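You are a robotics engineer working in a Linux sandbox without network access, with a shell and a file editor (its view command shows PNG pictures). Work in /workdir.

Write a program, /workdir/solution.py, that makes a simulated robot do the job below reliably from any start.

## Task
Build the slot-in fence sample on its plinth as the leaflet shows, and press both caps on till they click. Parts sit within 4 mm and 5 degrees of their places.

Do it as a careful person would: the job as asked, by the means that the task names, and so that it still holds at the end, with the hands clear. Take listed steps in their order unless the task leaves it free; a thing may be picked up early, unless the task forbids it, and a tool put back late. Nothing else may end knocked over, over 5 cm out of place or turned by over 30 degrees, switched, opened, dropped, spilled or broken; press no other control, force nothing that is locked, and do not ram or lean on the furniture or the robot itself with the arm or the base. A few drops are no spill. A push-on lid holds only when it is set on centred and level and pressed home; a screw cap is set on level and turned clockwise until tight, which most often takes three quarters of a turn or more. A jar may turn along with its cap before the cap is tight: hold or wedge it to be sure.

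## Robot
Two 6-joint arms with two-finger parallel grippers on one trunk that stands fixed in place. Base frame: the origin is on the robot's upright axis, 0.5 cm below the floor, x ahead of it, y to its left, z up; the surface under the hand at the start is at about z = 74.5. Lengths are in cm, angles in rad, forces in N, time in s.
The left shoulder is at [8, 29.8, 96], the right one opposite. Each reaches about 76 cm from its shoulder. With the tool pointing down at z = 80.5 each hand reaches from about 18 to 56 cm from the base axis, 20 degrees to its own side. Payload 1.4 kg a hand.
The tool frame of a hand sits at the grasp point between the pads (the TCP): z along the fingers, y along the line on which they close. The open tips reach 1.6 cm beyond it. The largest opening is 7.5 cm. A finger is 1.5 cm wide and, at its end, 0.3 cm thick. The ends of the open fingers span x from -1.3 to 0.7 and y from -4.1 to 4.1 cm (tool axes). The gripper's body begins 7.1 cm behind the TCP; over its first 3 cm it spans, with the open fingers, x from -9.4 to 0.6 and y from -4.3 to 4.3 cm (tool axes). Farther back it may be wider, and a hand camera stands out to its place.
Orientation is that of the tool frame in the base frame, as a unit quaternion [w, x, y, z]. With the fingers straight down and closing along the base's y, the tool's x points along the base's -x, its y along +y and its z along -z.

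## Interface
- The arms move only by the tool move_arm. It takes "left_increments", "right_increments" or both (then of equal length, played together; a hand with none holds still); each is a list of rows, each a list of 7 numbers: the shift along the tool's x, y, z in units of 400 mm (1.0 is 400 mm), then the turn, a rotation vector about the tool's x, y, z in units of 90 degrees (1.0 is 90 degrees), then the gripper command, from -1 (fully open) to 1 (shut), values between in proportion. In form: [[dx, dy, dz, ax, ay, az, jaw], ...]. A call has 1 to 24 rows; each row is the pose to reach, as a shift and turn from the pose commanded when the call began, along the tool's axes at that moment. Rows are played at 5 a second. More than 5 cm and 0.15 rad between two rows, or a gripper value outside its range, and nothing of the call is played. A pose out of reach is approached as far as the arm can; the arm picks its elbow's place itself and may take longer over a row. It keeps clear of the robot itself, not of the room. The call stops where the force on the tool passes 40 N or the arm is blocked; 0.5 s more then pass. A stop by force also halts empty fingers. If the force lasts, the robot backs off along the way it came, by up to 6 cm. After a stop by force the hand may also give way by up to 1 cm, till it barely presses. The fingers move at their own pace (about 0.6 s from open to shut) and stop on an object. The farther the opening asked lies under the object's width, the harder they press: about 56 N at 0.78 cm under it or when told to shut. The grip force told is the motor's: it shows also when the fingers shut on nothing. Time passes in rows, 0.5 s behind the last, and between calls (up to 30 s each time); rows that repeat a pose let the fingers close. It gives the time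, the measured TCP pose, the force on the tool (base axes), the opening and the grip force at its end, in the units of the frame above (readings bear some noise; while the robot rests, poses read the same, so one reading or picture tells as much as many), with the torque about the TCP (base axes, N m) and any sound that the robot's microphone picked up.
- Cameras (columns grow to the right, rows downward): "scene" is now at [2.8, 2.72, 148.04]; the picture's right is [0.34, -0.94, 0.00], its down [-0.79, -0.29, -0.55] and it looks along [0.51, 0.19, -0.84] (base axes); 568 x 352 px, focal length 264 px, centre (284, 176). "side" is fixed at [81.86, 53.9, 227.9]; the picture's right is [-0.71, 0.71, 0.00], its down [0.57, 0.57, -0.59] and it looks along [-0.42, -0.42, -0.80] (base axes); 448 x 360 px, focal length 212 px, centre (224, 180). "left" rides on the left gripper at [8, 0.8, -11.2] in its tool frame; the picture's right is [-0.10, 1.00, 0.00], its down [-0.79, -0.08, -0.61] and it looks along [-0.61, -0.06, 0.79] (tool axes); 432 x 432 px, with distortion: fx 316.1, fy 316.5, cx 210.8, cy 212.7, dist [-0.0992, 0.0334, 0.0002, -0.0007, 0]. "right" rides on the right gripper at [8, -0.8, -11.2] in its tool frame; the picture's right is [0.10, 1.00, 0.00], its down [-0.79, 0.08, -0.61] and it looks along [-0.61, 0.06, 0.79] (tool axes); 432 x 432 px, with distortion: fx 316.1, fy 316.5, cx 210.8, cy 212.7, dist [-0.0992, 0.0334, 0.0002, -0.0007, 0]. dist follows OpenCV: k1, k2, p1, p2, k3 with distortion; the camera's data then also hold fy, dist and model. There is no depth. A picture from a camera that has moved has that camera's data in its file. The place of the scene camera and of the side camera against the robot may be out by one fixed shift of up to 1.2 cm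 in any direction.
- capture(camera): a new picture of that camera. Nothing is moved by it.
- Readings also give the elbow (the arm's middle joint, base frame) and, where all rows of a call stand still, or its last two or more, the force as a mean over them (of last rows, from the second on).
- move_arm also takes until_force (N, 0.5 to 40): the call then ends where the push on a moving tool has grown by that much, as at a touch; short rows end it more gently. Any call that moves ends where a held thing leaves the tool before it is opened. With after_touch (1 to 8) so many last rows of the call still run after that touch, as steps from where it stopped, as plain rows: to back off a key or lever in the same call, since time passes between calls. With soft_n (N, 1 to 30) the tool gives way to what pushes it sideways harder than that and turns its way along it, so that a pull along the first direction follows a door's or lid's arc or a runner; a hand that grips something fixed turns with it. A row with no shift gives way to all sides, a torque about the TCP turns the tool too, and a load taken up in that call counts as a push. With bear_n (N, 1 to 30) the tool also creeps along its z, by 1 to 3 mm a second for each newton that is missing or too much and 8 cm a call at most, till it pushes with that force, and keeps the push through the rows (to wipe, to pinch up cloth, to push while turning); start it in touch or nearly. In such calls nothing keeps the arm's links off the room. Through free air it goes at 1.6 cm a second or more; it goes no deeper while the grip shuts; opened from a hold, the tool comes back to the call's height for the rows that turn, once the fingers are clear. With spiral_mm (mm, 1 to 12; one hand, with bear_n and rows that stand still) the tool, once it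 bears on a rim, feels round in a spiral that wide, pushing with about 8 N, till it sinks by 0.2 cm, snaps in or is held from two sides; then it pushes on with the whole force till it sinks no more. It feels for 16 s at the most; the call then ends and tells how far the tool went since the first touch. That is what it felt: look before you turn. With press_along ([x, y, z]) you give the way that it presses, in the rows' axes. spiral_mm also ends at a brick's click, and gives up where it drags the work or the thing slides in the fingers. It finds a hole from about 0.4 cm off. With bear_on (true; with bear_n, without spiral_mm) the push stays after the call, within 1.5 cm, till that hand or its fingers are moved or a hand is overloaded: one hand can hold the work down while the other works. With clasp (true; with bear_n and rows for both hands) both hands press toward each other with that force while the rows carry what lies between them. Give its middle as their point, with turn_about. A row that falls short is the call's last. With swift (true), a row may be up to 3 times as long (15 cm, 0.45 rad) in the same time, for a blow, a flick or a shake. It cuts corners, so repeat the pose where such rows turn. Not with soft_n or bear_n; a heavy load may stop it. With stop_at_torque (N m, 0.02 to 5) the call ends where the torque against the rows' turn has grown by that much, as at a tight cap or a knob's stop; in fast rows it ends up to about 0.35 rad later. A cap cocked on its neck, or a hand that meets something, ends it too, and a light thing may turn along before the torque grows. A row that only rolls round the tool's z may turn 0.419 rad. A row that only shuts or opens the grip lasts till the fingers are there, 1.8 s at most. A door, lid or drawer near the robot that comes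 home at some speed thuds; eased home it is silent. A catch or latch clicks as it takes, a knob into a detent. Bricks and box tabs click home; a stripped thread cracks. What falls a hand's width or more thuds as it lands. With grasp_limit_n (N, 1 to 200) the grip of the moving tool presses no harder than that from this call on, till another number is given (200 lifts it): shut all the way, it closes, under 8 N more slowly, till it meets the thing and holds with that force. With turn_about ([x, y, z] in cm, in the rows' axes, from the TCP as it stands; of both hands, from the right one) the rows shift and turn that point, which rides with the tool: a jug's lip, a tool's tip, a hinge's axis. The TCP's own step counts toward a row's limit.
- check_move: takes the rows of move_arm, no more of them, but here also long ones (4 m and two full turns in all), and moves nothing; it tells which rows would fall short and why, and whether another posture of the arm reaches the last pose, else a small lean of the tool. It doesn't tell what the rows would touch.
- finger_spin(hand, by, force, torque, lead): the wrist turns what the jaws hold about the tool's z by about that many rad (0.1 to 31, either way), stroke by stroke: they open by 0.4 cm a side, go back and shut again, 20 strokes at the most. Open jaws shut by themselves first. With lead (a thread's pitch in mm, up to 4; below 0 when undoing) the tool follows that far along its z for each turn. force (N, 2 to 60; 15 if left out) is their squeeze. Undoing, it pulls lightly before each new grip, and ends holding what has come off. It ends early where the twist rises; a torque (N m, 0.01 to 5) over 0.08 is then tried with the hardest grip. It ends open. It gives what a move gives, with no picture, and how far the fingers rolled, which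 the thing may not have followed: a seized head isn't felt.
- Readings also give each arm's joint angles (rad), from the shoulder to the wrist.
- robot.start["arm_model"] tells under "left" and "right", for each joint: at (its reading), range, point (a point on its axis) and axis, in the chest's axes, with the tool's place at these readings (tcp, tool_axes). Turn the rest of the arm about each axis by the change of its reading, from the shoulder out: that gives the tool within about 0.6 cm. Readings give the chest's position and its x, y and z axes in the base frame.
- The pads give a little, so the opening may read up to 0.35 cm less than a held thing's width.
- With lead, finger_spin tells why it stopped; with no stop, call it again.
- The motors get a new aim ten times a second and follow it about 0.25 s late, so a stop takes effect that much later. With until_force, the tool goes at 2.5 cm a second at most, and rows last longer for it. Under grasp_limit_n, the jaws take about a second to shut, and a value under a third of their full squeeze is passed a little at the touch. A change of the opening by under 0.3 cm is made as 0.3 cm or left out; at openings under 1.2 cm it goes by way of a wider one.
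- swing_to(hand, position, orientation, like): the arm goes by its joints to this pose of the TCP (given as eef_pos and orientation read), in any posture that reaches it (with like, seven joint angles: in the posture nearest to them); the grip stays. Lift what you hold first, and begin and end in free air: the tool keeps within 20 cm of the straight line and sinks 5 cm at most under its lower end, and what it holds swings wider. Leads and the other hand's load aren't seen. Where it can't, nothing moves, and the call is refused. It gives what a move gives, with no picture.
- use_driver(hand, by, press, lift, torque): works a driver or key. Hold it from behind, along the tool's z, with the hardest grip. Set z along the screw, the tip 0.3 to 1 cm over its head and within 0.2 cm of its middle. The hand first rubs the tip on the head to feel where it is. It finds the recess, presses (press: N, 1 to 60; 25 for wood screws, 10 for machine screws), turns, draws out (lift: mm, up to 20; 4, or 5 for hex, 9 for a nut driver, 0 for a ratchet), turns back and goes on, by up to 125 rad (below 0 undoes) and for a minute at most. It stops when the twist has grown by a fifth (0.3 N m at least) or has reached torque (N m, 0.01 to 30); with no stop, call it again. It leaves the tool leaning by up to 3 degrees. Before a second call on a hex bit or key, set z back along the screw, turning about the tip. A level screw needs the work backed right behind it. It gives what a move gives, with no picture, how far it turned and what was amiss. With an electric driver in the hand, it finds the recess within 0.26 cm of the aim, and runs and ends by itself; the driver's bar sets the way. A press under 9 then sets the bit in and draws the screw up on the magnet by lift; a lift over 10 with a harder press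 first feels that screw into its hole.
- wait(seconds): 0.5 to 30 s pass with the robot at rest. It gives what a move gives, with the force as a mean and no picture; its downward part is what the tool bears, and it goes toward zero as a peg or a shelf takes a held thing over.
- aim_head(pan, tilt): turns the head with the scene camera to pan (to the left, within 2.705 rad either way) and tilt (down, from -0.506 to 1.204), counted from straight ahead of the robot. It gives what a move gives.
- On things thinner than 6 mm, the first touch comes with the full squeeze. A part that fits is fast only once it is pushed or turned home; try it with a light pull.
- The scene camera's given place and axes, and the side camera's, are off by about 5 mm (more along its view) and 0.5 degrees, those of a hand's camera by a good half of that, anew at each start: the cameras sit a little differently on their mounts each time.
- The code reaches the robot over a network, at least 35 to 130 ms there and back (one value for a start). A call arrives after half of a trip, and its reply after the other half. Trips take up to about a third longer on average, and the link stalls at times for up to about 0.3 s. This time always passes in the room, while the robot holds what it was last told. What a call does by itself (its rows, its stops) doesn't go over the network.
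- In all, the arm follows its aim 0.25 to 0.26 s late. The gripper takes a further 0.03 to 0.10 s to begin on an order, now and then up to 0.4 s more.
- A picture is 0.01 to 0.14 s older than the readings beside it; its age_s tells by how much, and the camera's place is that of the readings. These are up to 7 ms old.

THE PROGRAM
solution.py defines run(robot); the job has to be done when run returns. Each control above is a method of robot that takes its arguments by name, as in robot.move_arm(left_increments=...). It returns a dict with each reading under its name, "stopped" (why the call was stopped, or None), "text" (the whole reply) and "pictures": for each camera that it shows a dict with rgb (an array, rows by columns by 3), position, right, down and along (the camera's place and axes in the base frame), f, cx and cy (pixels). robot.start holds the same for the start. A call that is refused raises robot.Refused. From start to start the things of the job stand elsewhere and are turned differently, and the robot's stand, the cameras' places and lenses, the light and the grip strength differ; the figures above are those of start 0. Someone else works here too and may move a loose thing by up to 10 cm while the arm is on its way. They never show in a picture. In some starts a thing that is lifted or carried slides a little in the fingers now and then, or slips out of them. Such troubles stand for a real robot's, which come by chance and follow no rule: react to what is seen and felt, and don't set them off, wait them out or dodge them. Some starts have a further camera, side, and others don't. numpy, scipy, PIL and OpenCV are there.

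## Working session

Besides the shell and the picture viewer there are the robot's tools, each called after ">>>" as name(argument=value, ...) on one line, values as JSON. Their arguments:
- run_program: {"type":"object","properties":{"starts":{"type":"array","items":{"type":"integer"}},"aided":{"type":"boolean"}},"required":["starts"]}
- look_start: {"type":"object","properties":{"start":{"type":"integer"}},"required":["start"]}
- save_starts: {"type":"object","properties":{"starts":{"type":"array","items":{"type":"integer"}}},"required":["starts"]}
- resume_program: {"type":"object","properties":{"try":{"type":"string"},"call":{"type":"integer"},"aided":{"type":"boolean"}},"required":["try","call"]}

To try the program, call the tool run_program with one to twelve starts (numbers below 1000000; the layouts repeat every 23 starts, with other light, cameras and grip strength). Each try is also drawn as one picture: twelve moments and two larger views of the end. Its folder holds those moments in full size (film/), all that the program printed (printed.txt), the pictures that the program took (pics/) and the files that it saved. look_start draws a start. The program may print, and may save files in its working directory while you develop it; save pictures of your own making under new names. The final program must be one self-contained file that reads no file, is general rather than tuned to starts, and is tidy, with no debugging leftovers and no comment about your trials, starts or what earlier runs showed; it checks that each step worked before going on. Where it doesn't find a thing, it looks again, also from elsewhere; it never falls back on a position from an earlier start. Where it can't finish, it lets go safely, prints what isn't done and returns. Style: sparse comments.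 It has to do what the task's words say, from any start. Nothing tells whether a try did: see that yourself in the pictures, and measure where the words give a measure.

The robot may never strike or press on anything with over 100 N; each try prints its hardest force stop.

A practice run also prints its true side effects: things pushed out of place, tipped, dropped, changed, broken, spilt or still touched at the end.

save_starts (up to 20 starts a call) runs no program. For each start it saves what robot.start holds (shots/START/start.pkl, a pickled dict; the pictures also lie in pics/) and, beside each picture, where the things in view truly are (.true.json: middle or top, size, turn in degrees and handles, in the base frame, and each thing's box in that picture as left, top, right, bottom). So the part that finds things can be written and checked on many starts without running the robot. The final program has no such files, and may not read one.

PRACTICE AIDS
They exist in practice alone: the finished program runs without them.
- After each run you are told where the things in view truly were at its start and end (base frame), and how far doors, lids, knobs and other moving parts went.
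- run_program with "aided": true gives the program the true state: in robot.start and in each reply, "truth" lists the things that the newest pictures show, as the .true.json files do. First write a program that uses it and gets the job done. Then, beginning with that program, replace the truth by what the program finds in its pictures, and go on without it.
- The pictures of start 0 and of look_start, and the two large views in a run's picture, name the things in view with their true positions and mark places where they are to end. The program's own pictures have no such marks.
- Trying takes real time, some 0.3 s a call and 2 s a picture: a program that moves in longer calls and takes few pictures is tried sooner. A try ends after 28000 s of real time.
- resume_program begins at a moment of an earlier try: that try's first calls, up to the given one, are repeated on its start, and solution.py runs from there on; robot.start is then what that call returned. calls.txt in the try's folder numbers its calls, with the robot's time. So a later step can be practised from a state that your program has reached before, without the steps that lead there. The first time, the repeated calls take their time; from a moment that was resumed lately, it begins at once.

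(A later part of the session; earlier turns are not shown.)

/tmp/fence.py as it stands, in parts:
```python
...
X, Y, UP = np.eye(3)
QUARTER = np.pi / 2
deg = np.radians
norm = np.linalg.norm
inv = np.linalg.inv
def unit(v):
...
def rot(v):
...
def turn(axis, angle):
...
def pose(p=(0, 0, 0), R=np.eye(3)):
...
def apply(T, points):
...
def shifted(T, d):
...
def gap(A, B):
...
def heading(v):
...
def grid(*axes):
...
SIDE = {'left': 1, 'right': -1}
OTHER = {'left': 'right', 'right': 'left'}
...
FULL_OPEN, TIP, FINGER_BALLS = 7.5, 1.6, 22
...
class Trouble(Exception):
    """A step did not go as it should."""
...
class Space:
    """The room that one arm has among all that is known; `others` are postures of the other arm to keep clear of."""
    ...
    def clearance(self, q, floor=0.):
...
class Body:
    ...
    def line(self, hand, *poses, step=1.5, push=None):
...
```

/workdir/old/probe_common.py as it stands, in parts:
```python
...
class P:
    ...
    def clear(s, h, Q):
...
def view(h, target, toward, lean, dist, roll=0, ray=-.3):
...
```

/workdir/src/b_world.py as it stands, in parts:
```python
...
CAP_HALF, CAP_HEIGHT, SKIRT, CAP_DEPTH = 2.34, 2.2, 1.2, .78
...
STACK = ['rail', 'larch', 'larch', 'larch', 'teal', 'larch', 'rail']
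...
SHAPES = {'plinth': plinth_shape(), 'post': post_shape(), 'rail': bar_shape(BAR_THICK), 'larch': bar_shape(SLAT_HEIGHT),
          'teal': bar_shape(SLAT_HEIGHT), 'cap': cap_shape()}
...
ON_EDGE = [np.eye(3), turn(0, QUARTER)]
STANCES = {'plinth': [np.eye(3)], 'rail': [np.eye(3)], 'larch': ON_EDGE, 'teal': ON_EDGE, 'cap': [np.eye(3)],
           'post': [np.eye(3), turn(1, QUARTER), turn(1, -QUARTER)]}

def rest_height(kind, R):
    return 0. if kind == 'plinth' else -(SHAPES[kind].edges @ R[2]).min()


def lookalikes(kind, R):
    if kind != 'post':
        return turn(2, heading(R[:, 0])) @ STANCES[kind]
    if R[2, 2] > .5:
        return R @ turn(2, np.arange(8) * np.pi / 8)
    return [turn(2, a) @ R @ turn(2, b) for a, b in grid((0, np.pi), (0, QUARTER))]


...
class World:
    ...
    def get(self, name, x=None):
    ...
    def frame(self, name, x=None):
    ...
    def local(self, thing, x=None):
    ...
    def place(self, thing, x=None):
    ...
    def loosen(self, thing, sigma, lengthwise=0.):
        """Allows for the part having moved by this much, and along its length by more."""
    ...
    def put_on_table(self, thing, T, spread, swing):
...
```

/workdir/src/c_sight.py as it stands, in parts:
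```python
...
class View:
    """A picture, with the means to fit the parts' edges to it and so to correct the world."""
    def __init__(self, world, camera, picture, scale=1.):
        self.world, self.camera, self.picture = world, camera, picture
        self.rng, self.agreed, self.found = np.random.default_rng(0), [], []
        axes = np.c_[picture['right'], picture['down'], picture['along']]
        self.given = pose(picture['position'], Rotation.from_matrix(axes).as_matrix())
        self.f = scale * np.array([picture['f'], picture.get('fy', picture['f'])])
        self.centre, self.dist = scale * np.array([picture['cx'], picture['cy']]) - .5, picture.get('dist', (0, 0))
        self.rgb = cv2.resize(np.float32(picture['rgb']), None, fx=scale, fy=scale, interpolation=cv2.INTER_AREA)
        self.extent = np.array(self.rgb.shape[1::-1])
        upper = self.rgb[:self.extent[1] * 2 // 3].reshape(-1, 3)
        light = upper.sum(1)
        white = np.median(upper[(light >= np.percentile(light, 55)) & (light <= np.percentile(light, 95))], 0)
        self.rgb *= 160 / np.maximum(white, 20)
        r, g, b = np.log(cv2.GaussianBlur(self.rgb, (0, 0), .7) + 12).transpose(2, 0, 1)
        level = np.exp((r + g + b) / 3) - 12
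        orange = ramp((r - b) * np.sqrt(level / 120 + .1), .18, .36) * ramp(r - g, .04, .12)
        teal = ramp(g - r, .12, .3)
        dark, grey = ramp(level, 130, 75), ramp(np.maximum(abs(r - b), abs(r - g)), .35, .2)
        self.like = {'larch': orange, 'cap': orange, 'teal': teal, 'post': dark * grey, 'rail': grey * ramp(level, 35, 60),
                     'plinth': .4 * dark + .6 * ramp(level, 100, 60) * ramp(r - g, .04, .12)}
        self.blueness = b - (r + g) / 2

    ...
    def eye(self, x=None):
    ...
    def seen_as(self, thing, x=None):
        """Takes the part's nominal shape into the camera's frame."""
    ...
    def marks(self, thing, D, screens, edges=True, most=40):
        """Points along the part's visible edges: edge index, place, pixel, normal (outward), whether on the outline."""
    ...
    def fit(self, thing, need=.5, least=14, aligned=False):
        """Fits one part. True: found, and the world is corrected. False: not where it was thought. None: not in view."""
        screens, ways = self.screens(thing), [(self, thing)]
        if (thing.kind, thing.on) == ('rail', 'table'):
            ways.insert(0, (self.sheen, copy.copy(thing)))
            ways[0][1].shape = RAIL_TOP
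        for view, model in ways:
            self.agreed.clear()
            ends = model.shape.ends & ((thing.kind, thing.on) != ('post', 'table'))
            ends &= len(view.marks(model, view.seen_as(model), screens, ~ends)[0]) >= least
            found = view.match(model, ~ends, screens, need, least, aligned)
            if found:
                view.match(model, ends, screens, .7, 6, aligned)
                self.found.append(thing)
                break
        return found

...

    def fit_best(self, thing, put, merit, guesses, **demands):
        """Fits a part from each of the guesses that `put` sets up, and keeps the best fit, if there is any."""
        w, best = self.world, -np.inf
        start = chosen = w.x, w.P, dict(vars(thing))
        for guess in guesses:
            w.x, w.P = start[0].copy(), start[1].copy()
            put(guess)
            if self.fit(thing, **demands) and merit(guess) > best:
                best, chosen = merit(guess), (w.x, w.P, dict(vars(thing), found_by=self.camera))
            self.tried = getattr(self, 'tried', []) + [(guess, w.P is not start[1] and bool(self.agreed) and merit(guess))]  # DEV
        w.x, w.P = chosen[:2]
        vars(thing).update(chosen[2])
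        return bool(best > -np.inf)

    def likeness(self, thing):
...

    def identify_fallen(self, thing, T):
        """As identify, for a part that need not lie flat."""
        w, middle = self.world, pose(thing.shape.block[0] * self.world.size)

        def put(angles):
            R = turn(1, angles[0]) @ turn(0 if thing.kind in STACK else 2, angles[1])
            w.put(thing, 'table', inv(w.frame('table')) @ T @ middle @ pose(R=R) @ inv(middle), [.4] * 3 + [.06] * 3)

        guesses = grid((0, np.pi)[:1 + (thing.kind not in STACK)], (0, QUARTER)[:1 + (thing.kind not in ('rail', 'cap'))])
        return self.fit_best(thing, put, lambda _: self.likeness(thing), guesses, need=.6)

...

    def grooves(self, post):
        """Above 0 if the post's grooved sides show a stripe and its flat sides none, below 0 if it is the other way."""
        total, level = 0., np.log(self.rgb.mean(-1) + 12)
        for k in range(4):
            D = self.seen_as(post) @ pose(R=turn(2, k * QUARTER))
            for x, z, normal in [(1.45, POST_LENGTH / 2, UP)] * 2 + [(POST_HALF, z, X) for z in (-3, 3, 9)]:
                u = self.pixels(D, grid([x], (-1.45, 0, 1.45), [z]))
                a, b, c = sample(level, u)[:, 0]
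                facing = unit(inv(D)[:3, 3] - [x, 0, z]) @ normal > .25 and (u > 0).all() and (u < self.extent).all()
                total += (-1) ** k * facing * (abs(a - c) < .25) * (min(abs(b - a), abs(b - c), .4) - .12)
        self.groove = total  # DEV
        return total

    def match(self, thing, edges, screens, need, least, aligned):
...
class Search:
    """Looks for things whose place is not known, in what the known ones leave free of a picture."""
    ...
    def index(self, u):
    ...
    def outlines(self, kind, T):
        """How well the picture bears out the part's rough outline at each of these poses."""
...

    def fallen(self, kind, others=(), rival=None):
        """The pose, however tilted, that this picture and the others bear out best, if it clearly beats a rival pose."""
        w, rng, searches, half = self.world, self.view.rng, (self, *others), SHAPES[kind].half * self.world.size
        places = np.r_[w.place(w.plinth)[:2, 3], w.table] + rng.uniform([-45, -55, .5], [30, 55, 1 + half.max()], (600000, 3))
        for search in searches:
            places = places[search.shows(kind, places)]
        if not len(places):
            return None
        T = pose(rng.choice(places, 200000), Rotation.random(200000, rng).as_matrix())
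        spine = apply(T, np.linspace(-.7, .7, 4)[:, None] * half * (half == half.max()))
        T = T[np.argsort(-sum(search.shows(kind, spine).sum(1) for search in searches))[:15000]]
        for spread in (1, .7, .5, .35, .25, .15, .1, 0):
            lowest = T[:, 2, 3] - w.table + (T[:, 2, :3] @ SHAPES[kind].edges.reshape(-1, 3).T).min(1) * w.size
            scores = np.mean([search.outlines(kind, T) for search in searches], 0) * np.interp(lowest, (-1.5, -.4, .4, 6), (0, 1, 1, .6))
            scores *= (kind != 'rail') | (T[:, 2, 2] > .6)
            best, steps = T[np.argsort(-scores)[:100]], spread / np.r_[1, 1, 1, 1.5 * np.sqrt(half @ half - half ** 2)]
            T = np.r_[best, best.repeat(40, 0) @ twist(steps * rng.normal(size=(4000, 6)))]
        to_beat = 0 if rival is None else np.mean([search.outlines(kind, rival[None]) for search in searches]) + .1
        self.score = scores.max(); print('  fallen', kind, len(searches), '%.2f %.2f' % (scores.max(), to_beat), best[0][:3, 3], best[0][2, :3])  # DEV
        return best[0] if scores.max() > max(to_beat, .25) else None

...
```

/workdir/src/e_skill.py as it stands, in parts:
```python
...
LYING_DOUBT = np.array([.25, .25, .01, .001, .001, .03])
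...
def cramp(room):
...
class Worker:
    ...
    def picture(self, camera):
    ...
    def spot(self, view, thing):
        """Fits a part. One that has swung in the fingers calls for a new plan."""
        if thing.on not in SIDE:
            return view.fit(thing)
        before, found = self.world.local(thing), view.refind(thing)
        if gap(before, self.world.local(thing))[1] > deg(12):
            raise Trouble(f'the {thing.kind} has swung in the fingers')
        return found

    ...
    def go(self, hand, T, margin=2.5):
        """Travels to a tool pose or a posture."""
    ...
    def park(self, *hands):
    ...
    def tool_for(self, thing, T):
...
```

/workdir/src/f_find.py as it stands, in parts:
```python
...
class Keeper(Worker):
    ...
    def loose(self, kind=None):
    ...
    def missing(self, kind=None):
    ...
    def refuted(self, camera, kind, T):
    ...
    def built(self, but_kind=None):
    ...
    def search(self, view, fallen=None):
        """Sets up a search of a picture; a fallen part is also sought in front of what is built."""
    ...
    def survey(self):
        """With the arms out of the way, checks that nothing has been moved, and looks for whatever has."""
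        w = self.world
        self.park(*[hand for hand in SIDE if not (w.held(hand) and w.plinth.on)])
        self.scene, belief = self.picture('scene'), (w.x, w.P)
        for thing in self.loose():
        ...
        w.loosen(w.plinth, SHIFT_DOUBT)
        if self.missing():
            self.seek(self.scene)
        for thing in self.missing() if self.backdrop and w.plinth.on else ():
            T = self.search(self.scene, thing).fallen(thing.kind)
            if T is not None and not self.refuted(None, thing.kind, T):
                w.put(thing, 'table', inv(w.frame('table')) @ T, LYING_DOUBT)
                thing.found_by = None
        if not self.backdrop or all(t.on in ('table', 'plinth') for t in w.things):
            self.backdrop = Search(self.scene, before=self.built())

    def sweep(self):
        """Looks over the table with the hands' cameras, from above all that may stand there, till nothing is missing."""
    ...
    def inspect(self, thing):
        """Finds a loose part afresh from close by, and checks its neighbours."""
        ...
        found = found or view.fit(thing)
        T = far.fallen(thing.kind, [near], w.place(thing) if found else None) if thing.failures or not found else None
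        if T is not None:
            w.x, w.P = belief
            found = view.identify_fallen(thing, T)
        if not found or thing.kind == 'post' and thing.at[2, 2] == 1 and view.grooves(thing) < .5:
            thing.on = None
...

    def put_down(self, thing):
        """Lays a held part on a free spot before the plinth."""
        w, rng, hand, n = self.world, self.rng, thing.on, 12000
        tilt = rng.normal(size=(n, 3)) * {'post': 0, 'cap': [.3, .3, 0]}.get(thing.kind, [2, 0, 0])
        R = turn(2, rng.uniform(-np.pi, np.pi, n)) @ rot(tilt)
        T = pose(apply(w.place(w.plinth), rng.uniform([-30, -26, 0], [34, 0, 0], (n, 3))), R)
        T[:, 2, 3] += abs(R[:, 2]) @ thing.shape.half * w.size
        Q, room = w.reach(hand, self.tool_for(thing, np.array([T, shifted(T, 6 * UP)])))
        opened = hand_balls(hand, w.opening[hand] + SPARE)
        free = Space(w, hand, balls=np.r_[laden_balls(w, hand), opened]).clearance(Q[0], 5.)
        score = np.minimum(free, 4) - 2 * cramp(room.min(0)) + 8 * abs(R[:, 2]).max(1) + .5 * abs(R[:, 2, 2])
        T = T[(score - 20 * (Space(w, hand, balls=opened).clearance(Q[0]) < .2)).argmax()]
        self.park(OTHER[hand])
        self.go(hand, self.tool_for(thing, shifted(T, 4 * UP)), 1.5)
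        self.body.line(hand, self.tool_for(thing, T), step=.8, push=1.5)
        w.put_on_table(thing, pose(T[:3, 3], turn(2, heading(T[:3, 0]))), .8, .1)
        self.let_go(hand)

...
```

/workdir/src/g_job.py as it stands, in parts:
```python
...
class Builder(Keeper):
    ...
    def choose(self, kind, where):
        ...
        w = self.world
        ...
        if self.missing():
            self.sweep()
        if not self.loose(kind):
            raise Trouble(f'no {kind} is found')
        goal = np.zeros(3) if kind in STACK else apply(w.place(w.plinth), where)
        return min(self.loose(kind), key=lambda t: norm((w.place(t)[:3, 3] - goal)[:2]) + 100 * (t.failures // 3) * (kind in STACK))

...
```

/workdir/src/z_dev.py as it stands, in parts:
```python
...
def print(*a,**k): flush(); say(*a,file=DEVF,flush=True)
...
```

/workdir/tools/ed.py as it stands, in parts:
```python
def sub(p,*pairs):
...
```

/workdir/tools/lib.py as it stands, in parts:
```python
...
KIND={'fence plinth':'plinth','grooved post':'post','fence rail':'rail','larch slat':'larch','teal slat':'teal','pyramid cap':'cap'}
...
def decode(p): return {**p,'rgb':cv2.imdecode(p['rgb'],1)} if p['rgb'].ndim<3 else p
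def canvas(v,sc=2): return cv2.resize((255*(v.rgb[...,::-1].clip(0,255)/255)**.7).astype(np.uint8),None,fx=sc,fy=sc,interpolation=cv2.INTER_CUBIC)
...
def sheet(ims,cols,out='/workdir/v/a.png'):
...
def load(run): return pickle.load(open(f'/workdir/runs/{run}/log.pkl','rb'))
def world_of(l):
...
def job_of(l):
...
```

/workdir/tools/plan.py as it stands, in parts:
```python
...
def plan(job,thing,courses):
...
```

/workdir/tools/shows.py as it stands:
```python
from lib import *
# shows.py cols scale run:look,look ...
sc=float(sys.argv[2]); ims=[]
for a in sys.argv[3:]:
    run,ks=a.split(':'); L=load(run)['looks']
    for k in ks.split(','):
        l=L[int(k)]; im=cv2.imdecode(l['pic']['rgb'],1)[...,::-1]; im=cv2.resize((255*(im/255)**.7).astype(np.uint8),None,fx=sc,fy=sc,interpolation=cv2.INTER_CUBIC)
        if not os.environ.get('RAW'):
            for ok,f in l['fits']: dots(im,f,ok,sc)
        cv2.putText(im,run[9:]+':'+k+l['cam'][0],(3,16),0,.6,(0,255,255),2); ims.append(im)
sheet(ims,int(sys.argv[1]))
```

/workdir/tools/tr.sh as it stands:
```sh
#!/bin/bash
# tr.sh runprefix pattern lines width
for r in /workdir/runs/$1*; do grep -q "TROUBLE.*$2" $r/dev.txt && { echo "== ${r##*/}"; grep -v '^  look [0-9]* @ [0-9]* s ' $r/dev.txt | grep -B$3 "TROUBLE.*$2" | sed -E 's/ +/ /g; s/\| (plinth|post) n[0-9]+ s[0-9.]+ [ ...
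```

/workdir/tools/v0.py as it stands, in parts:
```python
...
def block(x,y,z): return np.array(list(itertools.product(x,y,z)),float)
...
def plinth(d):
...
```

```bash
cd /workdir/tools && export OMP_NUM_THREADS=1; ls ../runs | grep -E "start(15|38|61)$" | tr '\n' ' '; grep -h "fetch rail" ../runs/0{2,3}*_start{15,38}/dev.txt; echo; grep -h "^fetch" ../runs/034*/dev.txt | awk '{for(i=1;i<=NF;i++) if($i=="tip") print $2,$(i+1)}' | sort | uniq -c | tr '\n' ';'; echo;  grep -h "^fetch" ../runs/02[79]*/dev.txt | awk '{for(i=1;i<=NF;i++) if($i=="tip") print $2,$(i+1)}' | sort | uniq -c | tr '\n' ';'; ls; python shows.py 4 1 034_start15:34,35,37,47 034_start16:37,38,39,40
```

```text
023_start38 026_start15 030_start61 034_start15 fetch rail [32.82 35.32 74.38] cost 1.78 left tip -0 [40.26 18.57 84.85]
fetch rail [ 48.33 -16.72  74.39] cost 1.77 right tip -0 [43.14 29.04 94.01]
fetch rail [ 48.51 -16.4   74.38] cost 4.93 left tip -34 [35.02  1.26 95.46]
fetch rail [ 48.68 -16.58  75.  ] cost 4.02 right tip -34 None
fetch rail [ 49.12 -16.58  74.77] cost 4.91 left tip 34 [32.62 -1.9  88.13]
fetch rail [32.78 35.48 74.32] cost 1.58 left tip -0 [33.86 22.41 85.88]
fetch rail [ 50.88 -18.06  74.32] cost 1.52 right tip -0 [ 44.1  -16.07  92.38]

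     40 cap -0;     49 larch -0;      6 larch -10;      5 larch -18;      1 larch -26;      1 larch -34;      2 larch 10;     20 post -0;     23 rail -0;      2 rail -10;      1 rail -26;      2 rail -34;      1 rail 34;     10 teal -0;      1 teal -10;
     49 cap -0;     68 larch -0;     13 larch -10;      9 larch -18;      5 larch -26;     44 post -0;     42 rail -0;      5 rail -10;      1 rail -26;     19 teal -0;      3 teal -10;      1 teal -18;bd.py
big.py
build.sh
c1.py
c2.py
c3.py
c4.py
c5.py
cal1.pkl
cp1.py
crop.py
d1.py
d2.py
d3.py
d4.py
d5.py
d6.py
d7.py
det.pkl
dimfit.py
dims.py
e1.py
ed.py
fa.py
h1.py
k0.pkl
k1.py
k2.py
k3.py
kin0.py
lib.py
lo.py
mont.py
moves.py
mv.py
mv2.py
mv3.py
nw.py
p0.py
p1.py
p2.py
plan.py
posts.pkl
pr.py
q1.py
q2.py
q3.py
q4.py
q5.py
q6.py
q7.py
q8.py
r0.py
r1.py
r2.py
r3.py
r4.py
rails.pkl
reach.py
rf.py
rf2.py
seg.sh
show.py
shows.py
sl.py
snap.py
stats.py
t1.py
t_kin.py
tr.sh
v0.py
w0.py
w1.py
w2.py
watch.pklgrep: ../runs/03*_start38/dev.txt: No such file or directory
```

View /workdir/v/a.png

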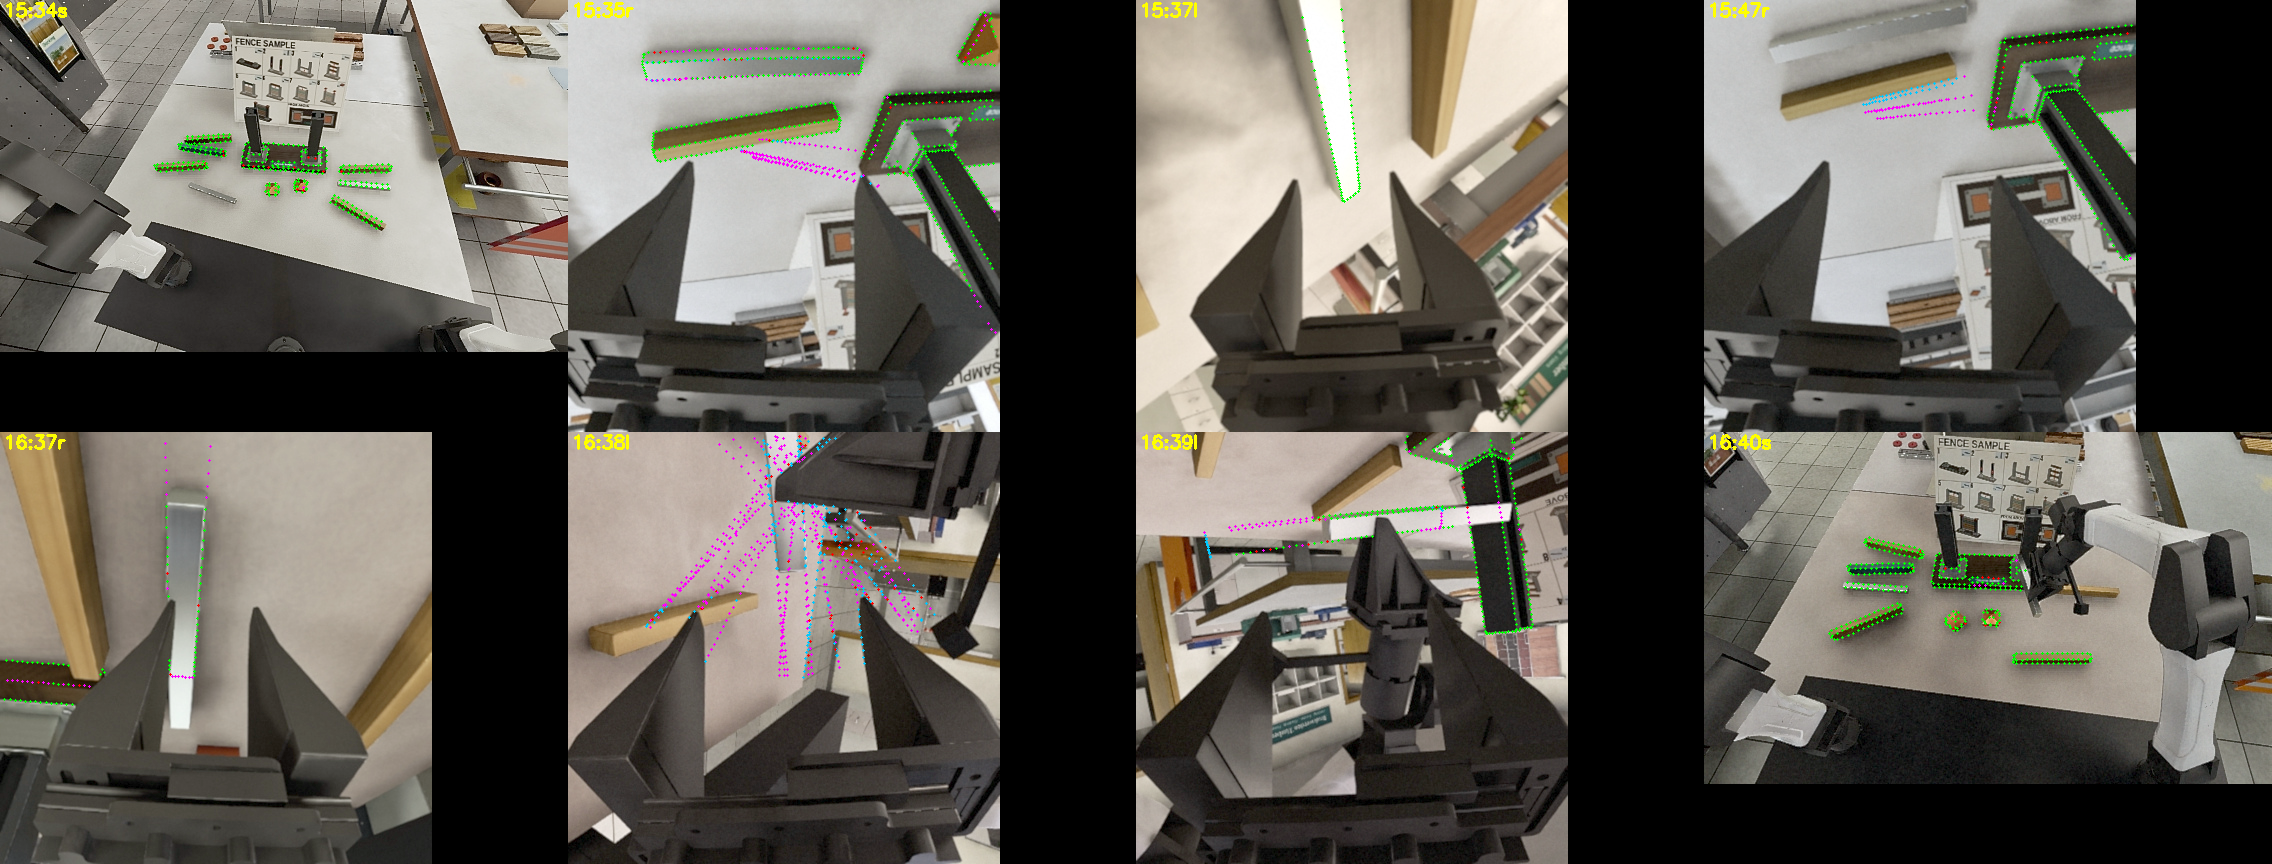

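```bash
cd /workdir/tools && export OMP_NUM_THREADS=1; cat rf.py rf2.py; ./tr.sh 034_start12 'larch\|short' 4 190 | head -40; grep -n -A22 "DROP cap" ../runs/034_start12/dev.txt | cut -c1-150
```

```text
from lib import *
import re
ims=[]
for run in sorted(os.listdir('/workdir/runs')):
    if run[:3] not in sys.argv[1].split(',') or not os.path.exists(f'/workdir/runs/{run}/log.pkl'): continue
    L=load(run)['looks']
    for k,l in enumerate(L):
        if l['cam']=='scene' or not any('!' in n for n in l['notes']): continue
        w=world_of(l); held=[t for t in w.things if t.on in SIDE and t.on!=l['cam']]
        if not held: continue
        t=held[0]
        if not any(n.startswith('| %s!'%t.kind) for n in l['notes']): continue
        v=View(w,l['cam'],decode(l['pic']))
        w.loosen(w.plinth, [.02, .02, 0, 0, 0, .0005])
        for th in w.known('plinth') + [p for p in w.known('post') if p.on == 'plinth']: v.fit(th,least=24)
        x,P=w.x.copy(),w.P.copy(); T0=w.local(t)
        if v.fit(t) is not False: continue
        n0,s0=len(v.last['u']),v.last['support']
        w.x,w.P=x,P
        r=v.refind(t); far,tu=gap(T0,w.local(t))
        print(run,k,t.kind,'plain n%d %.2f'%(n0,s0),'->',r,'%.1f cm %.0f deg'%(far,np.degrees(tu)),['%.2f'%a[0] for a in getattr(v,'tried',[])][:6])
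        im=canvas(v,1); e,p,u,n,o=v.marks(t,v.seen_as(t),v.screens(t))
        for a in u: cv2.circle(im,tuple(np.round(a).astype(int)),0,(0,255,0) if r else (0,0,255),2)
        cv2.putText(im,run[2:3]+run[9:]+':%d'%k,(3,22),0,.8,(0,255,255),2); ims.append(cv2.resize(im,None,fx=.7,fy=.7,interpolation=cv2.INTER_AREA))
sheet(ims[:30],6)
from lib import *
ims=[]; same=0
for run in sorted(os.listdir('/workdir/runs')):
    if run[:3] not in sys.argv[1].split(',') or not os.path.exists(f'/workdir/runs/{run}/log.pkl'): continue
    L=load(run)['looks']
    for k,l in enumerate(L[:55]):
        if l['cam']=='scene' or k<18: continue
        w=world_of(l); held=[t for t in w.things if t.on in SIDE and t.on!=l['cam'] and t.kind=='post']
        if not held: continue
        t=held[0]; v=View(w,l['cam'],decode(l['pic']))
        w.loosen(w.plinth, [.02, .02, 0, 0, 0, .0005])
        for th in w.known('plinth') + [p for p in w.known('post') if p.on == 'plinth']: v.fit(th,least=24)
        T0=w.local(t); r=v.refind(t); d=(inv(T0)@w.local(t))[2,3]
        tr=min([np.array(x['centre']) for x in l['truth'] if KIND.get(x['name'])=='post'] or [np.zeros(3)],key=lambda c:norm(c-w.place(t)[:3,3])); pl=[x for x in L[0]['truth'] if KIND.get(x['name'])=='plinth'][0]
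        err=(w.place(t)[2,3]-w.table)-(tr[2]-pl['foot_top_z'][0])
        if abs(d)<1 and r and (abs(err)<.7 or not tr.any()): same+=1; continue
        print(run[2:3]+run[9:],k,r,'slide %.1f err %.1f'%(d,err),[int(m) for g,m in v.tried[:9]])
print('unchanged',same)
== 034_start12
 look 72 @ 292 l P | larch! n113 s1.0 0.2 z0 | larch! n104 s1.0 0.4 z0 | larch n114 s1.0 0.5 z1 +! n17 s1.0 0.0 z0 | larch! n102 s1.0 0.4 z1
inspect larch [47.7 44.6 74.2] [-0. -0. 1.] true [49.2, 47.7, 74.7] y-80.0 t0 
fetch larch [47.7 44.5 74.2] cost 1.8 left tip -0 [41.2 27.9 84.2]
 look 73 @ 294 l P | larch! n102 s5.9 0.2 z5
TROUBLE the larch is not where it was
--
fetch larch [50.1 43.2 75.7 ] cost 2.3 left tip -0 [32.6 25.8 86.4]
 look 76 @ 301 l P P | larch n54 s5.5 0.8 z2 +! n45 s10.6 0.5 z1
 look 77 @ 303 l P | larch n60 s9.0 0.6 z1 +! n72 s16.0 0.3 z7
 took larch left off [-0.0 0.1 0.2] opening 3.0 2.729417192546458
TROUBLE the grip missed the larch
--
 look 80 @ 314 l | larch n79 s4.9 0.9 z0 +! n12 s6.5 0.6 z0
 look 81 @ 316 l | larch n79 s7.1 0.8 z0 + n18 s7.8 0.8 z0
 took larch left off [-0.1 0.2 0.1] opening 1.6 1.5960434139878588
 ! 320 None {'heard': 'thud'}
 ! 322 None {'right hand out of reach, approached as far as the arm can': 'row 8 (row 8: the arm would meet the other arm; short by 0.6 cm and 0.017 rad)'}
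TROUBLE the right arm fell short
 anchor left True 0.3 0.020
 anchor right True 1.6 0.045
 look 82 @ 326 r P P | larch n93 s4.3 0.9 z0 + n37 s5.8 0.9 z1
examined [37.2 16.1 84.4] [ 0.7 -0.4 0.5] true [37.6, 15.8, 84.6] y-49.0 t58
TROUBLE the larch lies badly in the hand
319:DROP cap 524
320-   ! 525 None {'heard': 'thud'}
321-TROUBLE -
322-  anchor left True 1.30 0.042
323-  anchor right True 0.63 0.015
324-  look 131 @ 531 s | plinth n97 s0.9 1.00 z0 | cap n18 s0.8 0.90 z0 | cap n16 s6.4 0.90 z0
325-  seek cap [51.59 41.84 73.9 ] 0.70 table [ 0. -0.  1.]
326-  look 132 @ 534 l | plinth n115 s5.9 0.67 z1 | cap! n109 s34.4 0.48 z0 | cap n106 s37.7 0.64 z2
327-inspect cap [51.83 40.8  73.9 ] [-0.  0.  1.] true [51.3, 40.9, 74.3] y-135.0 t157 
328-fetch cap [51.83 40.8  73.9 ] cost 1.52 left tip -0 None
329-  look 133 @ 536 l | plinth n171 s1.9 0.62 z0 | post n68 s1.0 0.91 z1 + n15 s0.3 1.00 z0 | cap! n74 s3.5 0.30 z9
330-TROUBLE the cap is not where it was
331-  look 134 @ 539 s | plinth n97 s1.0 1.00 z0 | cap n18 s0.8 0.90 z0 | cap n17 s1.1 0.70 z4
332-  look 135 @ 541 l | plinth n146 s6.7 0.88 z0 | cap n115 s35.6 0.67 z0
333-  fallen cap 2 0.83 0.79 [51.37 41.23 74.51] [ 0.07 -0.35  0.93]
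334-inspect cap [51.18 41.56 73.5 ] [-0.07 -0.34 -0.94] true [51.3, 40.9, 74.3] y-135.0 t157 
335-TROUBLE no way to take it
336-  look 136 @ 544 s | plinth n97 s1.0 1.00 z0 | cap n18 s0.8 0.90 z0
337-  look 137 @ 546 l | plinth n81 s9.2 0.83 z1 | cap n119 s39.4 0.62 z0
338-  fallen cap 2 0.80 0.68 [51.45 41.18 74.66] [ 0.58 -0.02  0.82]
339-inspect cap [51.08 41.57 73.92] [-0.4  -0.   -0.92] true [51.3, 40.9, 74.3] y-135.0 t157 
340-TROUBLE no way to take it
341-  look 138 @ 549 s | plinth n97 s1.0 1.00 z0 | cap n18 s0.8 0.90 z0 | cap n12 s0.9 1.00 z1
```

```bash
cd /workdir/tools && export OMP_NUM_THREADS=1; f(){ grep -A$3 "DROP cap $2" ../runs/034_start$1/dev.txt | grep -v -E "anchor|press|look [0-9]+ @ [0-9]+ s" | sed -E 's/ +/ /g; s/\| (plinth|post) n[0-9]+ s[0-9.]+ [0-9.]+ z[0-9]+( \+!? n[0-9]+ s[0-9.]+ [0-9.]+ z[0-9]+)?/P/g; s/([0-9]\.[0-9])[0-9]([] ])/\1\2/g; s/off mm //; s/ deg / /' | cut -c1-140; }; grep "DROP cap" ../runs/034_start1[1457]/dev.txt; n(){ grep "DROP cap" ../runs/034_start$1/dev.txt | sed -n $2p | cut -d' ' -f3; }; echo == 11; f 11 $(n 11 2) 30; echo == 17; f 17 $(n 17 1) 44
```

```text
../runs/034_start11/dev.txt:DROP cap 463
../runs/034_start11/dev.txt:DROP cap 513
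../runs/034_start14/dev.txt:DROP cap 491
../runs/034_start14/dev.txt:DROP cap 610
../runs/034_start15/dev.txt:DROP cap 587
../runs/034_start15/dev.txt:DROP cap 716
../runs/034_start17/dev.txt:DROP cap 492
== 11
DROP cap 513
 ! 514 None {'heard': 'thud'}
TROUBLE -
 look 127 @ 524 l P P | cap! n111 s3.5 0.1 z10 | cap! n122 s19.3 0.3 z7
 look 129 @ 529 l P
 look 130 @ 532 r P | cap n53 s17.2 0.6 z1
 seek cap [ 57. -36.7 74.9] 0.6 table [ 0. -0. 1.]
 look 131 @ 534 r | cap n96 s36.9 0.5 z1
inspect cap [ 57.4 -36.0 74.9] [ 0. -0. 1.] true [56.2, -37.2, 75.0] y-49.0 t157 
fetch cap [ 57.4 -36.0 74.9] cost 3.5 right tip -0 [42.4 2.8 90.3]
 look 132 @ 536 r | cap! n107 s4.3 0.3 z11
TROUBLE the cap is not where it was
GONE cap [ 57.4 -36.0 74.9]
 look 134 @ 541 l P
 look 135 @ 544 r P P
 look 136 @ 548 l P P
 look 137 @ 551 l P
 look 138 @ 554 l P P
 look 139 @ 558 r P
 look 140 @ 563 l P
 look 141 @ 566 l 
 look 142 @ 569 l P P
 look 143 @ 574 r P | cap n56 s15.6 0.6 z0
 seek cap [ 56.4 -36.7 74.9] 0.8 table [-0. -0. 1.]
 look 144 @ 576 r | cap! n111 s35.7 0.4 z0 | cap! n110 s34.4 0.3 z0 | cap! n125 s3.2 0.4 z6 | cap! n110 s35.3 0.3 z0
 seek cap [ 56.6 -35.9 74.9] 0.5 None None
== 17
DROP cap 492
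 ! 493 None {'heard': 'thud, thud, thud'}
TROUBLE -
 seek cap [21.0 14.2 75.0] 0.3 table [0. 0. 1.]
 look 121 @ 503 l | cap n109 s33.2 0.7 z0
 fallen cap 2 0.4 0.4 [20.9 14.3 76.5] [-0.3 0.4 0.7]
inspect cap [20.0 14.3 76.1] [ 0.4 0.4 -0.8] true [19.8, 14.4, 75.0] y88.0 t157 
fetch cap [20.0 14.3 76.1] cost 2.6 left tip -0 [ 35.7 -16.6 88.1]
 look 122 @ 505 l | cap n57 s4.5 0.7 z5
 look 123 @ 507 l | cap n80 s5.7 0.6 z2
 took cap left off [ 0.0 -0.0 0.2] opening 4.5 4.602105422380183
 look 124 @ 513 r P P | cap! n70 s5.5 0.3 z3 | cap! n51 s12.3 0.4 z4 | cap n64 s12.3 0.9 z19 | cap n63 s12.3 0.9 z5 | cap n63 s12.4 0.9 z0 |
TROUBLE the cap has swung in the fingers
 look 125 @ 516 r P P | cap n66 s2.9 0.9 z0
examined [ 36.0 -16.6 88.2] [ 0.8 -0.4 -0.1] true [36.5, -15.6, 88.2] y57.0 t100
TROUBLE the cap lies badly in the hand
 look 127 @ 521 r P P | cap n50 s3.1 1.0 z1
examined [ 36.0 -16.6 88.2] [ 0.8 -0.4 -0.1] true [36.5, -15.6, 88.2] y57.0 t100
go left 0.4933250273994798 -2.8966114493594377 6.826472805530909
TROUBLE the left arm finds no free way
 look 129 @ 526 r P P | cap n56 s2.9 0.9 z0
examined [ 36.0 -16.6 88.3] [ 0.8 -0.4 -0.1] true [36.5, -15.6, 88.2] y57.0 t100
go left 0.20015248336914904 -1.077542042900018 6.826260031251004
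TROUBLE the left arm finds no free way
 look 131 @ 531 r P P | cap n65 s3.2 0.9 z0
examined [ 36.0 -16.6 88.2] [ 0.8 -0.4 -0.1] true [36.5, -15.6, 88.2] y57.0 t100
go left 0.20787181202059157 -4.1230757153817565 6.82541112754521
TROUBLE the left arm finds no free way
 look 133 @ 536 r | cap n52 s3.5 1.0 z0
examined [ 36.0 -16.7 88.2] [ 0.8 -0.4 -0.1] true [36.5, -15.7, 88.2] y57.0 t100
 look 135 @ 544 r P | cap! n103 s12.9 0.0 z0 | cap n72 s28.6 0.6 z0
 seek cap [ 42.3 -25.6 75.0] 0.5 table [-0. 0. 1.]
TROUBLE the cap is not where it was thought
END rail TRUE [-1. -1. -0.9] y0 t0
END larch TRUE [-1. -1. -0.5] y-1 t0
END larch TRUE [ 1. -1. -1.] y-1 t0
```

```bash
cd /workdir/tools && export OMP_NUM_THREADS=1; mkdir -p ../old/v034 && cp ../src/*.py ../old/v034/ && python - <<'E'
from ed import sub
sub('b_world.py',"""STANCES = {'plinth': [np.eye(3)], 'rail': [np.eye(3)], 'larch': ON_EDGE, 'teal': ON_EDGE, 'cap': [np.eye(3)],
""","""UPTURNED = turn(0, np.pi - np.arctan2(CAP_HEIGHT - SKIRT, CAP_HALF))
STANCES = {'plinth': [np.eye(3)], 'rail': [np.eye(3)], 'larch': ON_EDGE, 'teal': ON_EDGE, 'cap': [np.eye(3), UPTURNED],
""","""def lookalikes(kind, R):
""","""def spun(kind, quarters):
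    \"\"\"Quarter turns about a part's own axis.\"\"\"
    return turn(0 if kind in STACK else 2, quarters * QUARTER)


def lookalikes(kind, R):
    if kind == 'cap':
        return [turn(2, heading(R[:, 0]) + k * QUARTER) @ STANCES[kind][k > 0] for k in range(5)]
""")
sub('c_sight.py','''    def fit_best(self, thing, put, merit, guesses, **demands):
        """Fits a part from each of the guesses that `put` sets up, and keeps the best fit, if there is any."""
        w, best = self.world, -np.inf
        start = chosen = w.x, w.P, dict(vars(thing))
''','''    def fit_best(self, thing, put, merit, guesses, to_beat=-np.inf, **demands):
        """Fits a part from each of the guesses that `put` sets up, and keeps the best fit, if there is any."""
        w, best = self.world, to_beat
        start = chosen = w.x, w.P, self.agreed, dict(vars(thing))
''',"""(w.x, w.P, dict(vars(thing), found_by=self.camera))""","""(w.x, w.P, self.agreed, dict(vars(thing), found_by=self.camera))""",
"""        w.x, w.P = chosen[:2]
        vars(thing).update(chosen[2])
        return bool(best > -np.inf)
""","""        w.x, w.P, self.agreed = chosen[:3]
        vars(thing).update(chosen[3])
        return bool(best > to_beat)
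""","            self.agreed.clear()\n","            self.agreed = view.agreed = []\n",
"                view.match(model, ends, screens, .7, 6, aligned)\n","                self.ends_found = view.match(model, ends, screens, .7, 6, aligned)\n",
"self.rng, self.agreed, self.found = np.random.default_rng(0), [], []","self.rng, self.agreed, self.found, self.ends_found = np.random.default_rng(0), [], [], None")
s=open('../src/c_sight.py').read()
a=s.index('    def identify_fallen'); b=s.index('    def grooves')
s=s[:a]+'''    def identify_fallen(self, thing, T, belief, to_beat):
        """As identify, for a part that does not lie flat; it starts from an earlier belief."""
        w, middle, half = self.world, pose(thing.shape.block[0] * self.world.size), thing.shape.half * self.world.size

        def put(turns):
            w.x, w.P = belief[0].copy(), belief[1].copy()
            R = turn(1, turns[0] * np.pi) @ spun(thing.kind, turns[1])
            w.put(thing, 'table', inv(w.frame('table')) @ T @ middle @ pose(R=R) @ inv(middle), [.4] * 3 + [.06] * 3)

        def merit(_):
            *rise, height = abs(w.local(thing)[2])
            return self.likeness(thing) - (.02 if height + rise @ half > 2 * half[np.argmax(rise)] + 1.2 else .3)

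        guesses = grid(range(1 if thing.kind in STACK else 2), range(1 if thing.kind in ('rail', 'cap') else 2))
        return self.fit_best(thing, put, merit, guesses, to_beat, need=.6)

    def refind(self, thing):
        """Fits a part that may have slid far along its length or, if it is held, have swung about the fingertips."""
        w, tips, at, belief = self.world, pose(.7 * TIP * UP), self.world.local(thing), (self.world.x, self.world.P)

        def slide(way):
            w.x[thing.slot][:3] -= way * at[:3, thing.shape.half.argmax()]
            if way:
                w.loosen(thing, [.3, 0, .3, 0, .05, 0] if thing.on in SIDE else [.3, .3, 0, 0, 0, .03], .5)

        def swing(angle):
            w.put(thing, thing.on, tips @ pose(R=turn(1, deg(angle))) @ inv(tips) @ at, [.6, .08, .6, .015, .1, .015])

        def merit(change):
            return sum(self.agreed) - len(self.agreed) / 2 - 9 * bool(change)

        found, hanging = self.fit(thing), thing.kind == 'post' and thing.on in SIDE
        if hanging or thing.kind in STACK and (found is False or found and self.ends_found is False):
            w.x, w.P = belief
            found = self.fit_best(thing, slide, merit, np.arange(-3 if hanging else -9, 10, 1.5), need=.5 if found else .7)
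        if found is False and thing.on in SIDE:
            found = self.fit_best(thing, swing, merit, range(-60, 61, 12), need=.75, least=40)
        return found

'''+s[b:]
open('../src/c_sight.py','w').write(s)
sub('e_skill.py','''        """Fits a part. One that has swung in the fingers calls for a new plan."""
        if thing.on not in SIDE:
            return view.fit(thing)
        before, found = self.world.local(thing), view.refind(thing)
        if gap(before, self.world.local(thing))[1] > deg(12):
            raise Trouble(f'the {thing.kind} has swung in the fingers')
''','''        """Fits a part. One that has shifted much calls for a new plan."""
        before, found = self.world.local(thing), view.refind(thing)
        far, turned = gap(before, self.world.local(thing))
        if far > 2. or turned > deg(12):
            raise Trouble(f'the {thing.kind} has shifted')
''')
sub('f_find.py','''        for thing in self.missing() if self.backdrop and w.plinth.on else ():
            T = self.search(self.scene, thing).fallen(thing.kind)
            if T is not None and not self.refuted(None, thing.kind, T):
                w.put(thing, 'table', inv(w.frame('table')) @ T, LYING_DOUBT)
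                thing.found_by = None
''','',
'''        T = far.fallen(thing.kind, [near], w.place(thing) if found else None) if thing.failures or not found else None
        if T is not None:
            w.x, w.P = belief
            found = view.identify_fallen(thing, T)
''','''        likeness = view.likeness(thing) if found else -np.inf
        T = far.fallen(thing.kind, [near]) if thing.failures or likeness < .8 else None
        found = T is not None and view.identify_fallen(thing, T, belief, likeness) or found
''','''    def put_down(self, thing):''','''    def trace(self, thing):
        """Looks for a part that may have fallen onto or against something."""
        w, T = self.world, self.search(self.scene, thing).fallen(thing.kind)
        if T is not None and not self.refuted(None, thing.kind, T):
            w.put(thing, 'table', inv(w.frame('table')) @ T, LYING_DOUBT)
            thing.found_by = None
            self.inspect(thing)

    def put_down(self, thing):''',
'''        tilt = rng.normal(size=(n, 3)) * {'post': 0, 'cap': [.3, .3, 0]}.get(thing.kind, [2, 0, 0])
        R = turn(2, rng.uniform(-np.pi, np.pi, n)) @ rot(tilt)
        T = pose(apply(w.place(w.plinth), rng.uniform([-30, -26, 0], [34, 0, 0], (n, 3))), R)
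        T[:, 2, 3] += abs(R[:, 2]) @ thing.shape.half * w.size
''','''        tilt = rng.normal(size=(n, 3)) * {'post': 0, 'cap': [.3, .3, 0]}.get(thing.kind, [.4, 0, 0])
        R = turn(2, rng.uniform(-np.pi, np.pi, n)) @ rng.choice(STANCES[thing.kind], n) @ spun(thing.kind, rng.integers(4, size=n))
        T = pose(apply(w.place(w.plinth), rng.uniform([-30, -26, 0], [34, 0, 0], (n, 3))), R @ rot(tilt))
        T[:, 2, 3] += rest_height(thing.kind, T[:, :3, :3]) * w.size
''','''        score = np.minimum(free, 4) - 2 * cramp(room.min(0)) + 8 * abs(R[:, 2]).max(1) + .5 * abs(R[:, 2, 2])
        T = T[(score - 20 * (Space(w, hand, balls=opened).clearance(Q[0]) < .2)).argmax()]
        self.park(OTHER[hand])
        self.go(hand, self.tool_for(thing, shifted(T, 4 * UP)), 1.5)
        self.body.line(hand, self.tool_for(thing, T), step=.8, push=1.5)
        w.put_on_table(thing, pose(T[:3, 3], turn(2, heading(T[:3, 0]))), .8, .1)
''','''        upright = abs(R[:, 2, 2]) / 2 if thing.kind in STACK else R[:, 2, 2]
        score = np.minimum(free, 4) - 2 * cramp(room.min(0)) - 4 * (tilt ** 2).sum(1) + upright
        k = (score - 20 * (Space(w, hand, balls=opened).clearance(Q[0]) < .2)).argmax()
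        self.park(OTHER[hand])
        self.go(hand, self.tool_for(thing, shifted(T[k], 4 * UP)), 1.5)
        self.body.line(hand, self.tool_for(thing, T[k]), step=.8, push=1.5)
        w.put_on_table(thing, pose(T[k, :3, 3], R[k]), .8, .1)
''')
sub('b_world.py',"-(SHAPES[kind].edges @ R[2]).min()","-(R[..., 2, :] @ SHAPES[kind].edges.reshape(-1, 3).T).min(-1)")
sub('c_sight.py',"lowest = T[:, 2, 3] - w.table + (T[:, 2, :3] @ SHAPES[kind].edges.reshape(-1, 3).T).min(1) * w.size","lowest = T[:, 2, 3] - w.table - rest_height(kind, T[:, :3, :3]) * w.size",
'''    def fallen(self, kind, others=(), rival=None):
        """The pose, however tilted, that this picture and the others bear out best, if it clearly beats a rival pose."""''','''    def fallen(self, kind, others=()):
        """The pose, however tilted, that this picture and the others bear out best; None if there is none."""''',
'''        to_beat = 0 if rival is None else np.mean([search.outlines(kind, rival[None]) for search in searches]) + .1
''','',"'%.2f %.2f' % (scores.max(), to_beat)","'%.2f' % scores.max()","scores.max() > max(to_beat, .25)","scores.max() > .25")
sub('g_job.py','''        if self.missing():
            self.sweep()
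''','''        self.sweep()
        for thing in self.missing(kind):
            self.trace(thing)
''')
E
cat > ins.py <<'E'
from lib import *
# replay inspect: ins.py run:look:kind:failures ...
ims=[]
for a in sys.argv[1:]:
    run,k,kind,f=a.split(':'); k=int(k); L=load(run)['looks']; job,w=job_of(L[k]); h=L[k]['cam']
    S=[i for i in range(k) if L[i]['cam']=='scene']; job.scene=View(w,'scene',decode(L[S[-1]]['pic']))
    j=[i for i in S[:-1] if all(t.on in ('table','plinth') for t in world_of(L[i]).things)][-1]; j0,w0=job_of(L[j]); job.backdrop=Search(View(w0,'scene',decode(L[j]['pic'])),before=j0.built())
    job.picture=lambda cam:View(w,cam,decode(L[k]['pic'])); job.face=lambda *a,**k:None; job.seek=lambda v:None
    E=job.picture(h).eye(); t=min(job.loose(kind),key=lambda t:norm(np.cross(unit(w.place(t)[:3,3]-E[:3,3]),unit(E[:3,:3]@[0,-.35,1])))); t.failures=int(f)
    sys.modules['fence'].near_truth=lambda job,t:[(x['centre'],x['tilt']) for x in L[k]['truth'] if KIND.get(x['name'])==kind and norm(w.place(t)[:3,3]-x['centre'])<6]
    t0=time.time(); print(a)
    try: job.inspect(t)
    except Trouble as e: print('  ',e); continue
    v=job.picture(h); im=canvas(v,1); u=v.marks(t,v.seen_as(t),[])[2]
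    for q in u: cv2.circle(im,tuple(np.round(q).astype(int)),0,(0,255,0),2)
    ims.append(cv2.getRectSubPix(im,(260,260),tuple(u.mean(0))))
sheet(ims,6)
E
python ins.py 034_start12:132:cap:0 034_start11:131:cap:1 034_start11:144:cap:1 034_start17:121:cap:1 034_start17:135:cap:1 034_start12:72:larch:0 034_start12:75:larch:1 034_start15:39:rail:1 034_start15:43:rail:1 033_start3:21:post:1 033_start3:23:post:1 033_start2:31:post:1
```

```text
034_start12:132:cap:0
inspect cap [51.038 41.6   73.818] [ 0.     0.393 -0.92 ] [([51.3, 40.9, 74.3], 157)] 
034_start11:131:cap:1
inspect cap [ 55.94  -36.373  74.853] [-0.     0.393 -0.919] [([56.2, -37.2, 75.0], 157)] 
034_start11:144:cap:1
inspect cap [ 55.867 -36.494  74.819] [ 0.     0.393 -0.92 ] [([56.2, -37.2, 75.0], 157)] 
034_start17:121:cap:1
  fallen cap 2 0.48 [20.382 14.227 75.744] [ 0.531 -0.354 -0.77 ]
inspect cap [20.283 13.881 74.985] [ 0.     0.393 -0.92 ] [([19.8, 14.4, 75.0], 157)] 
034_start17:135:cap:1
   the cap is not where it was thought
034_start12:72:larch:0
inspect larch [51.617 42.591 73.72 ] [-0.  1.  0.] [([49.8, 42.2, 77.0], 90), ([49.2, 47.7, 74.7], 0)] 
034_start12:75:larch:1
  fallen larch 2 0.45 [49.92  43.1   75.544] [-0.098  0.839  0.535]
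inspect larch [49.962 43.246 75.808] [-0.026  0.911  0.412] [([49.8, 42.2, 77.0], 90), ([49.2, 47.7, 74.7], 0)] 
034_start15:39:rail:1
  fallen rail 2 0.78 [ 49.167 -16.419  74.578] [ 0.048 -0.094  0.994]
inspect rail [ 49.129 -16.607  74.367] [-0. -0.  1.] [([49.7, -15.8, 74.7], 0)] 
034_start15:43:rail:1
  fallen rail 2 0.46 [ 48.533 -16.586  74.872] [-0.024  0.144  0.989]
inspect rail [ 49.047 -16.582  74.801] [ 0.004 -0.032  0.999] [([49.7, -15.8, 74.7], 0)] 
033_start3:21:post:1
  fallen post 2 0.42 [66.407 40.917 76.069] [-0.046 -0.999 -0.028]
inspect post [66.18  41.137 76.728] [-0.994  0.007 -0.11 ] [([66.1, 40.5, 77.1], 97)] 0.9034885951876641
033_start3:23:post:1
  fallen post 2 0.43 [66.237 40.801 76.308] [-0.088 -0.996 -0.033]
inspect post [66.193 41.044 76.838] [-0.995  0.011 -0.103] [([66.1, 40.5, 77.1], 97)] 1.1519457736611367
033_start2:31:post:1
  fallen post 2 0.46 [73.709 16.766 82.535] [0.748 0.029 0.663]
inspect post [73.773 16.766 82.598] [ 0.011 -0.734  0.679] [([73.3, 17.6, 82.5], 48)] 1.1639878192543984
```

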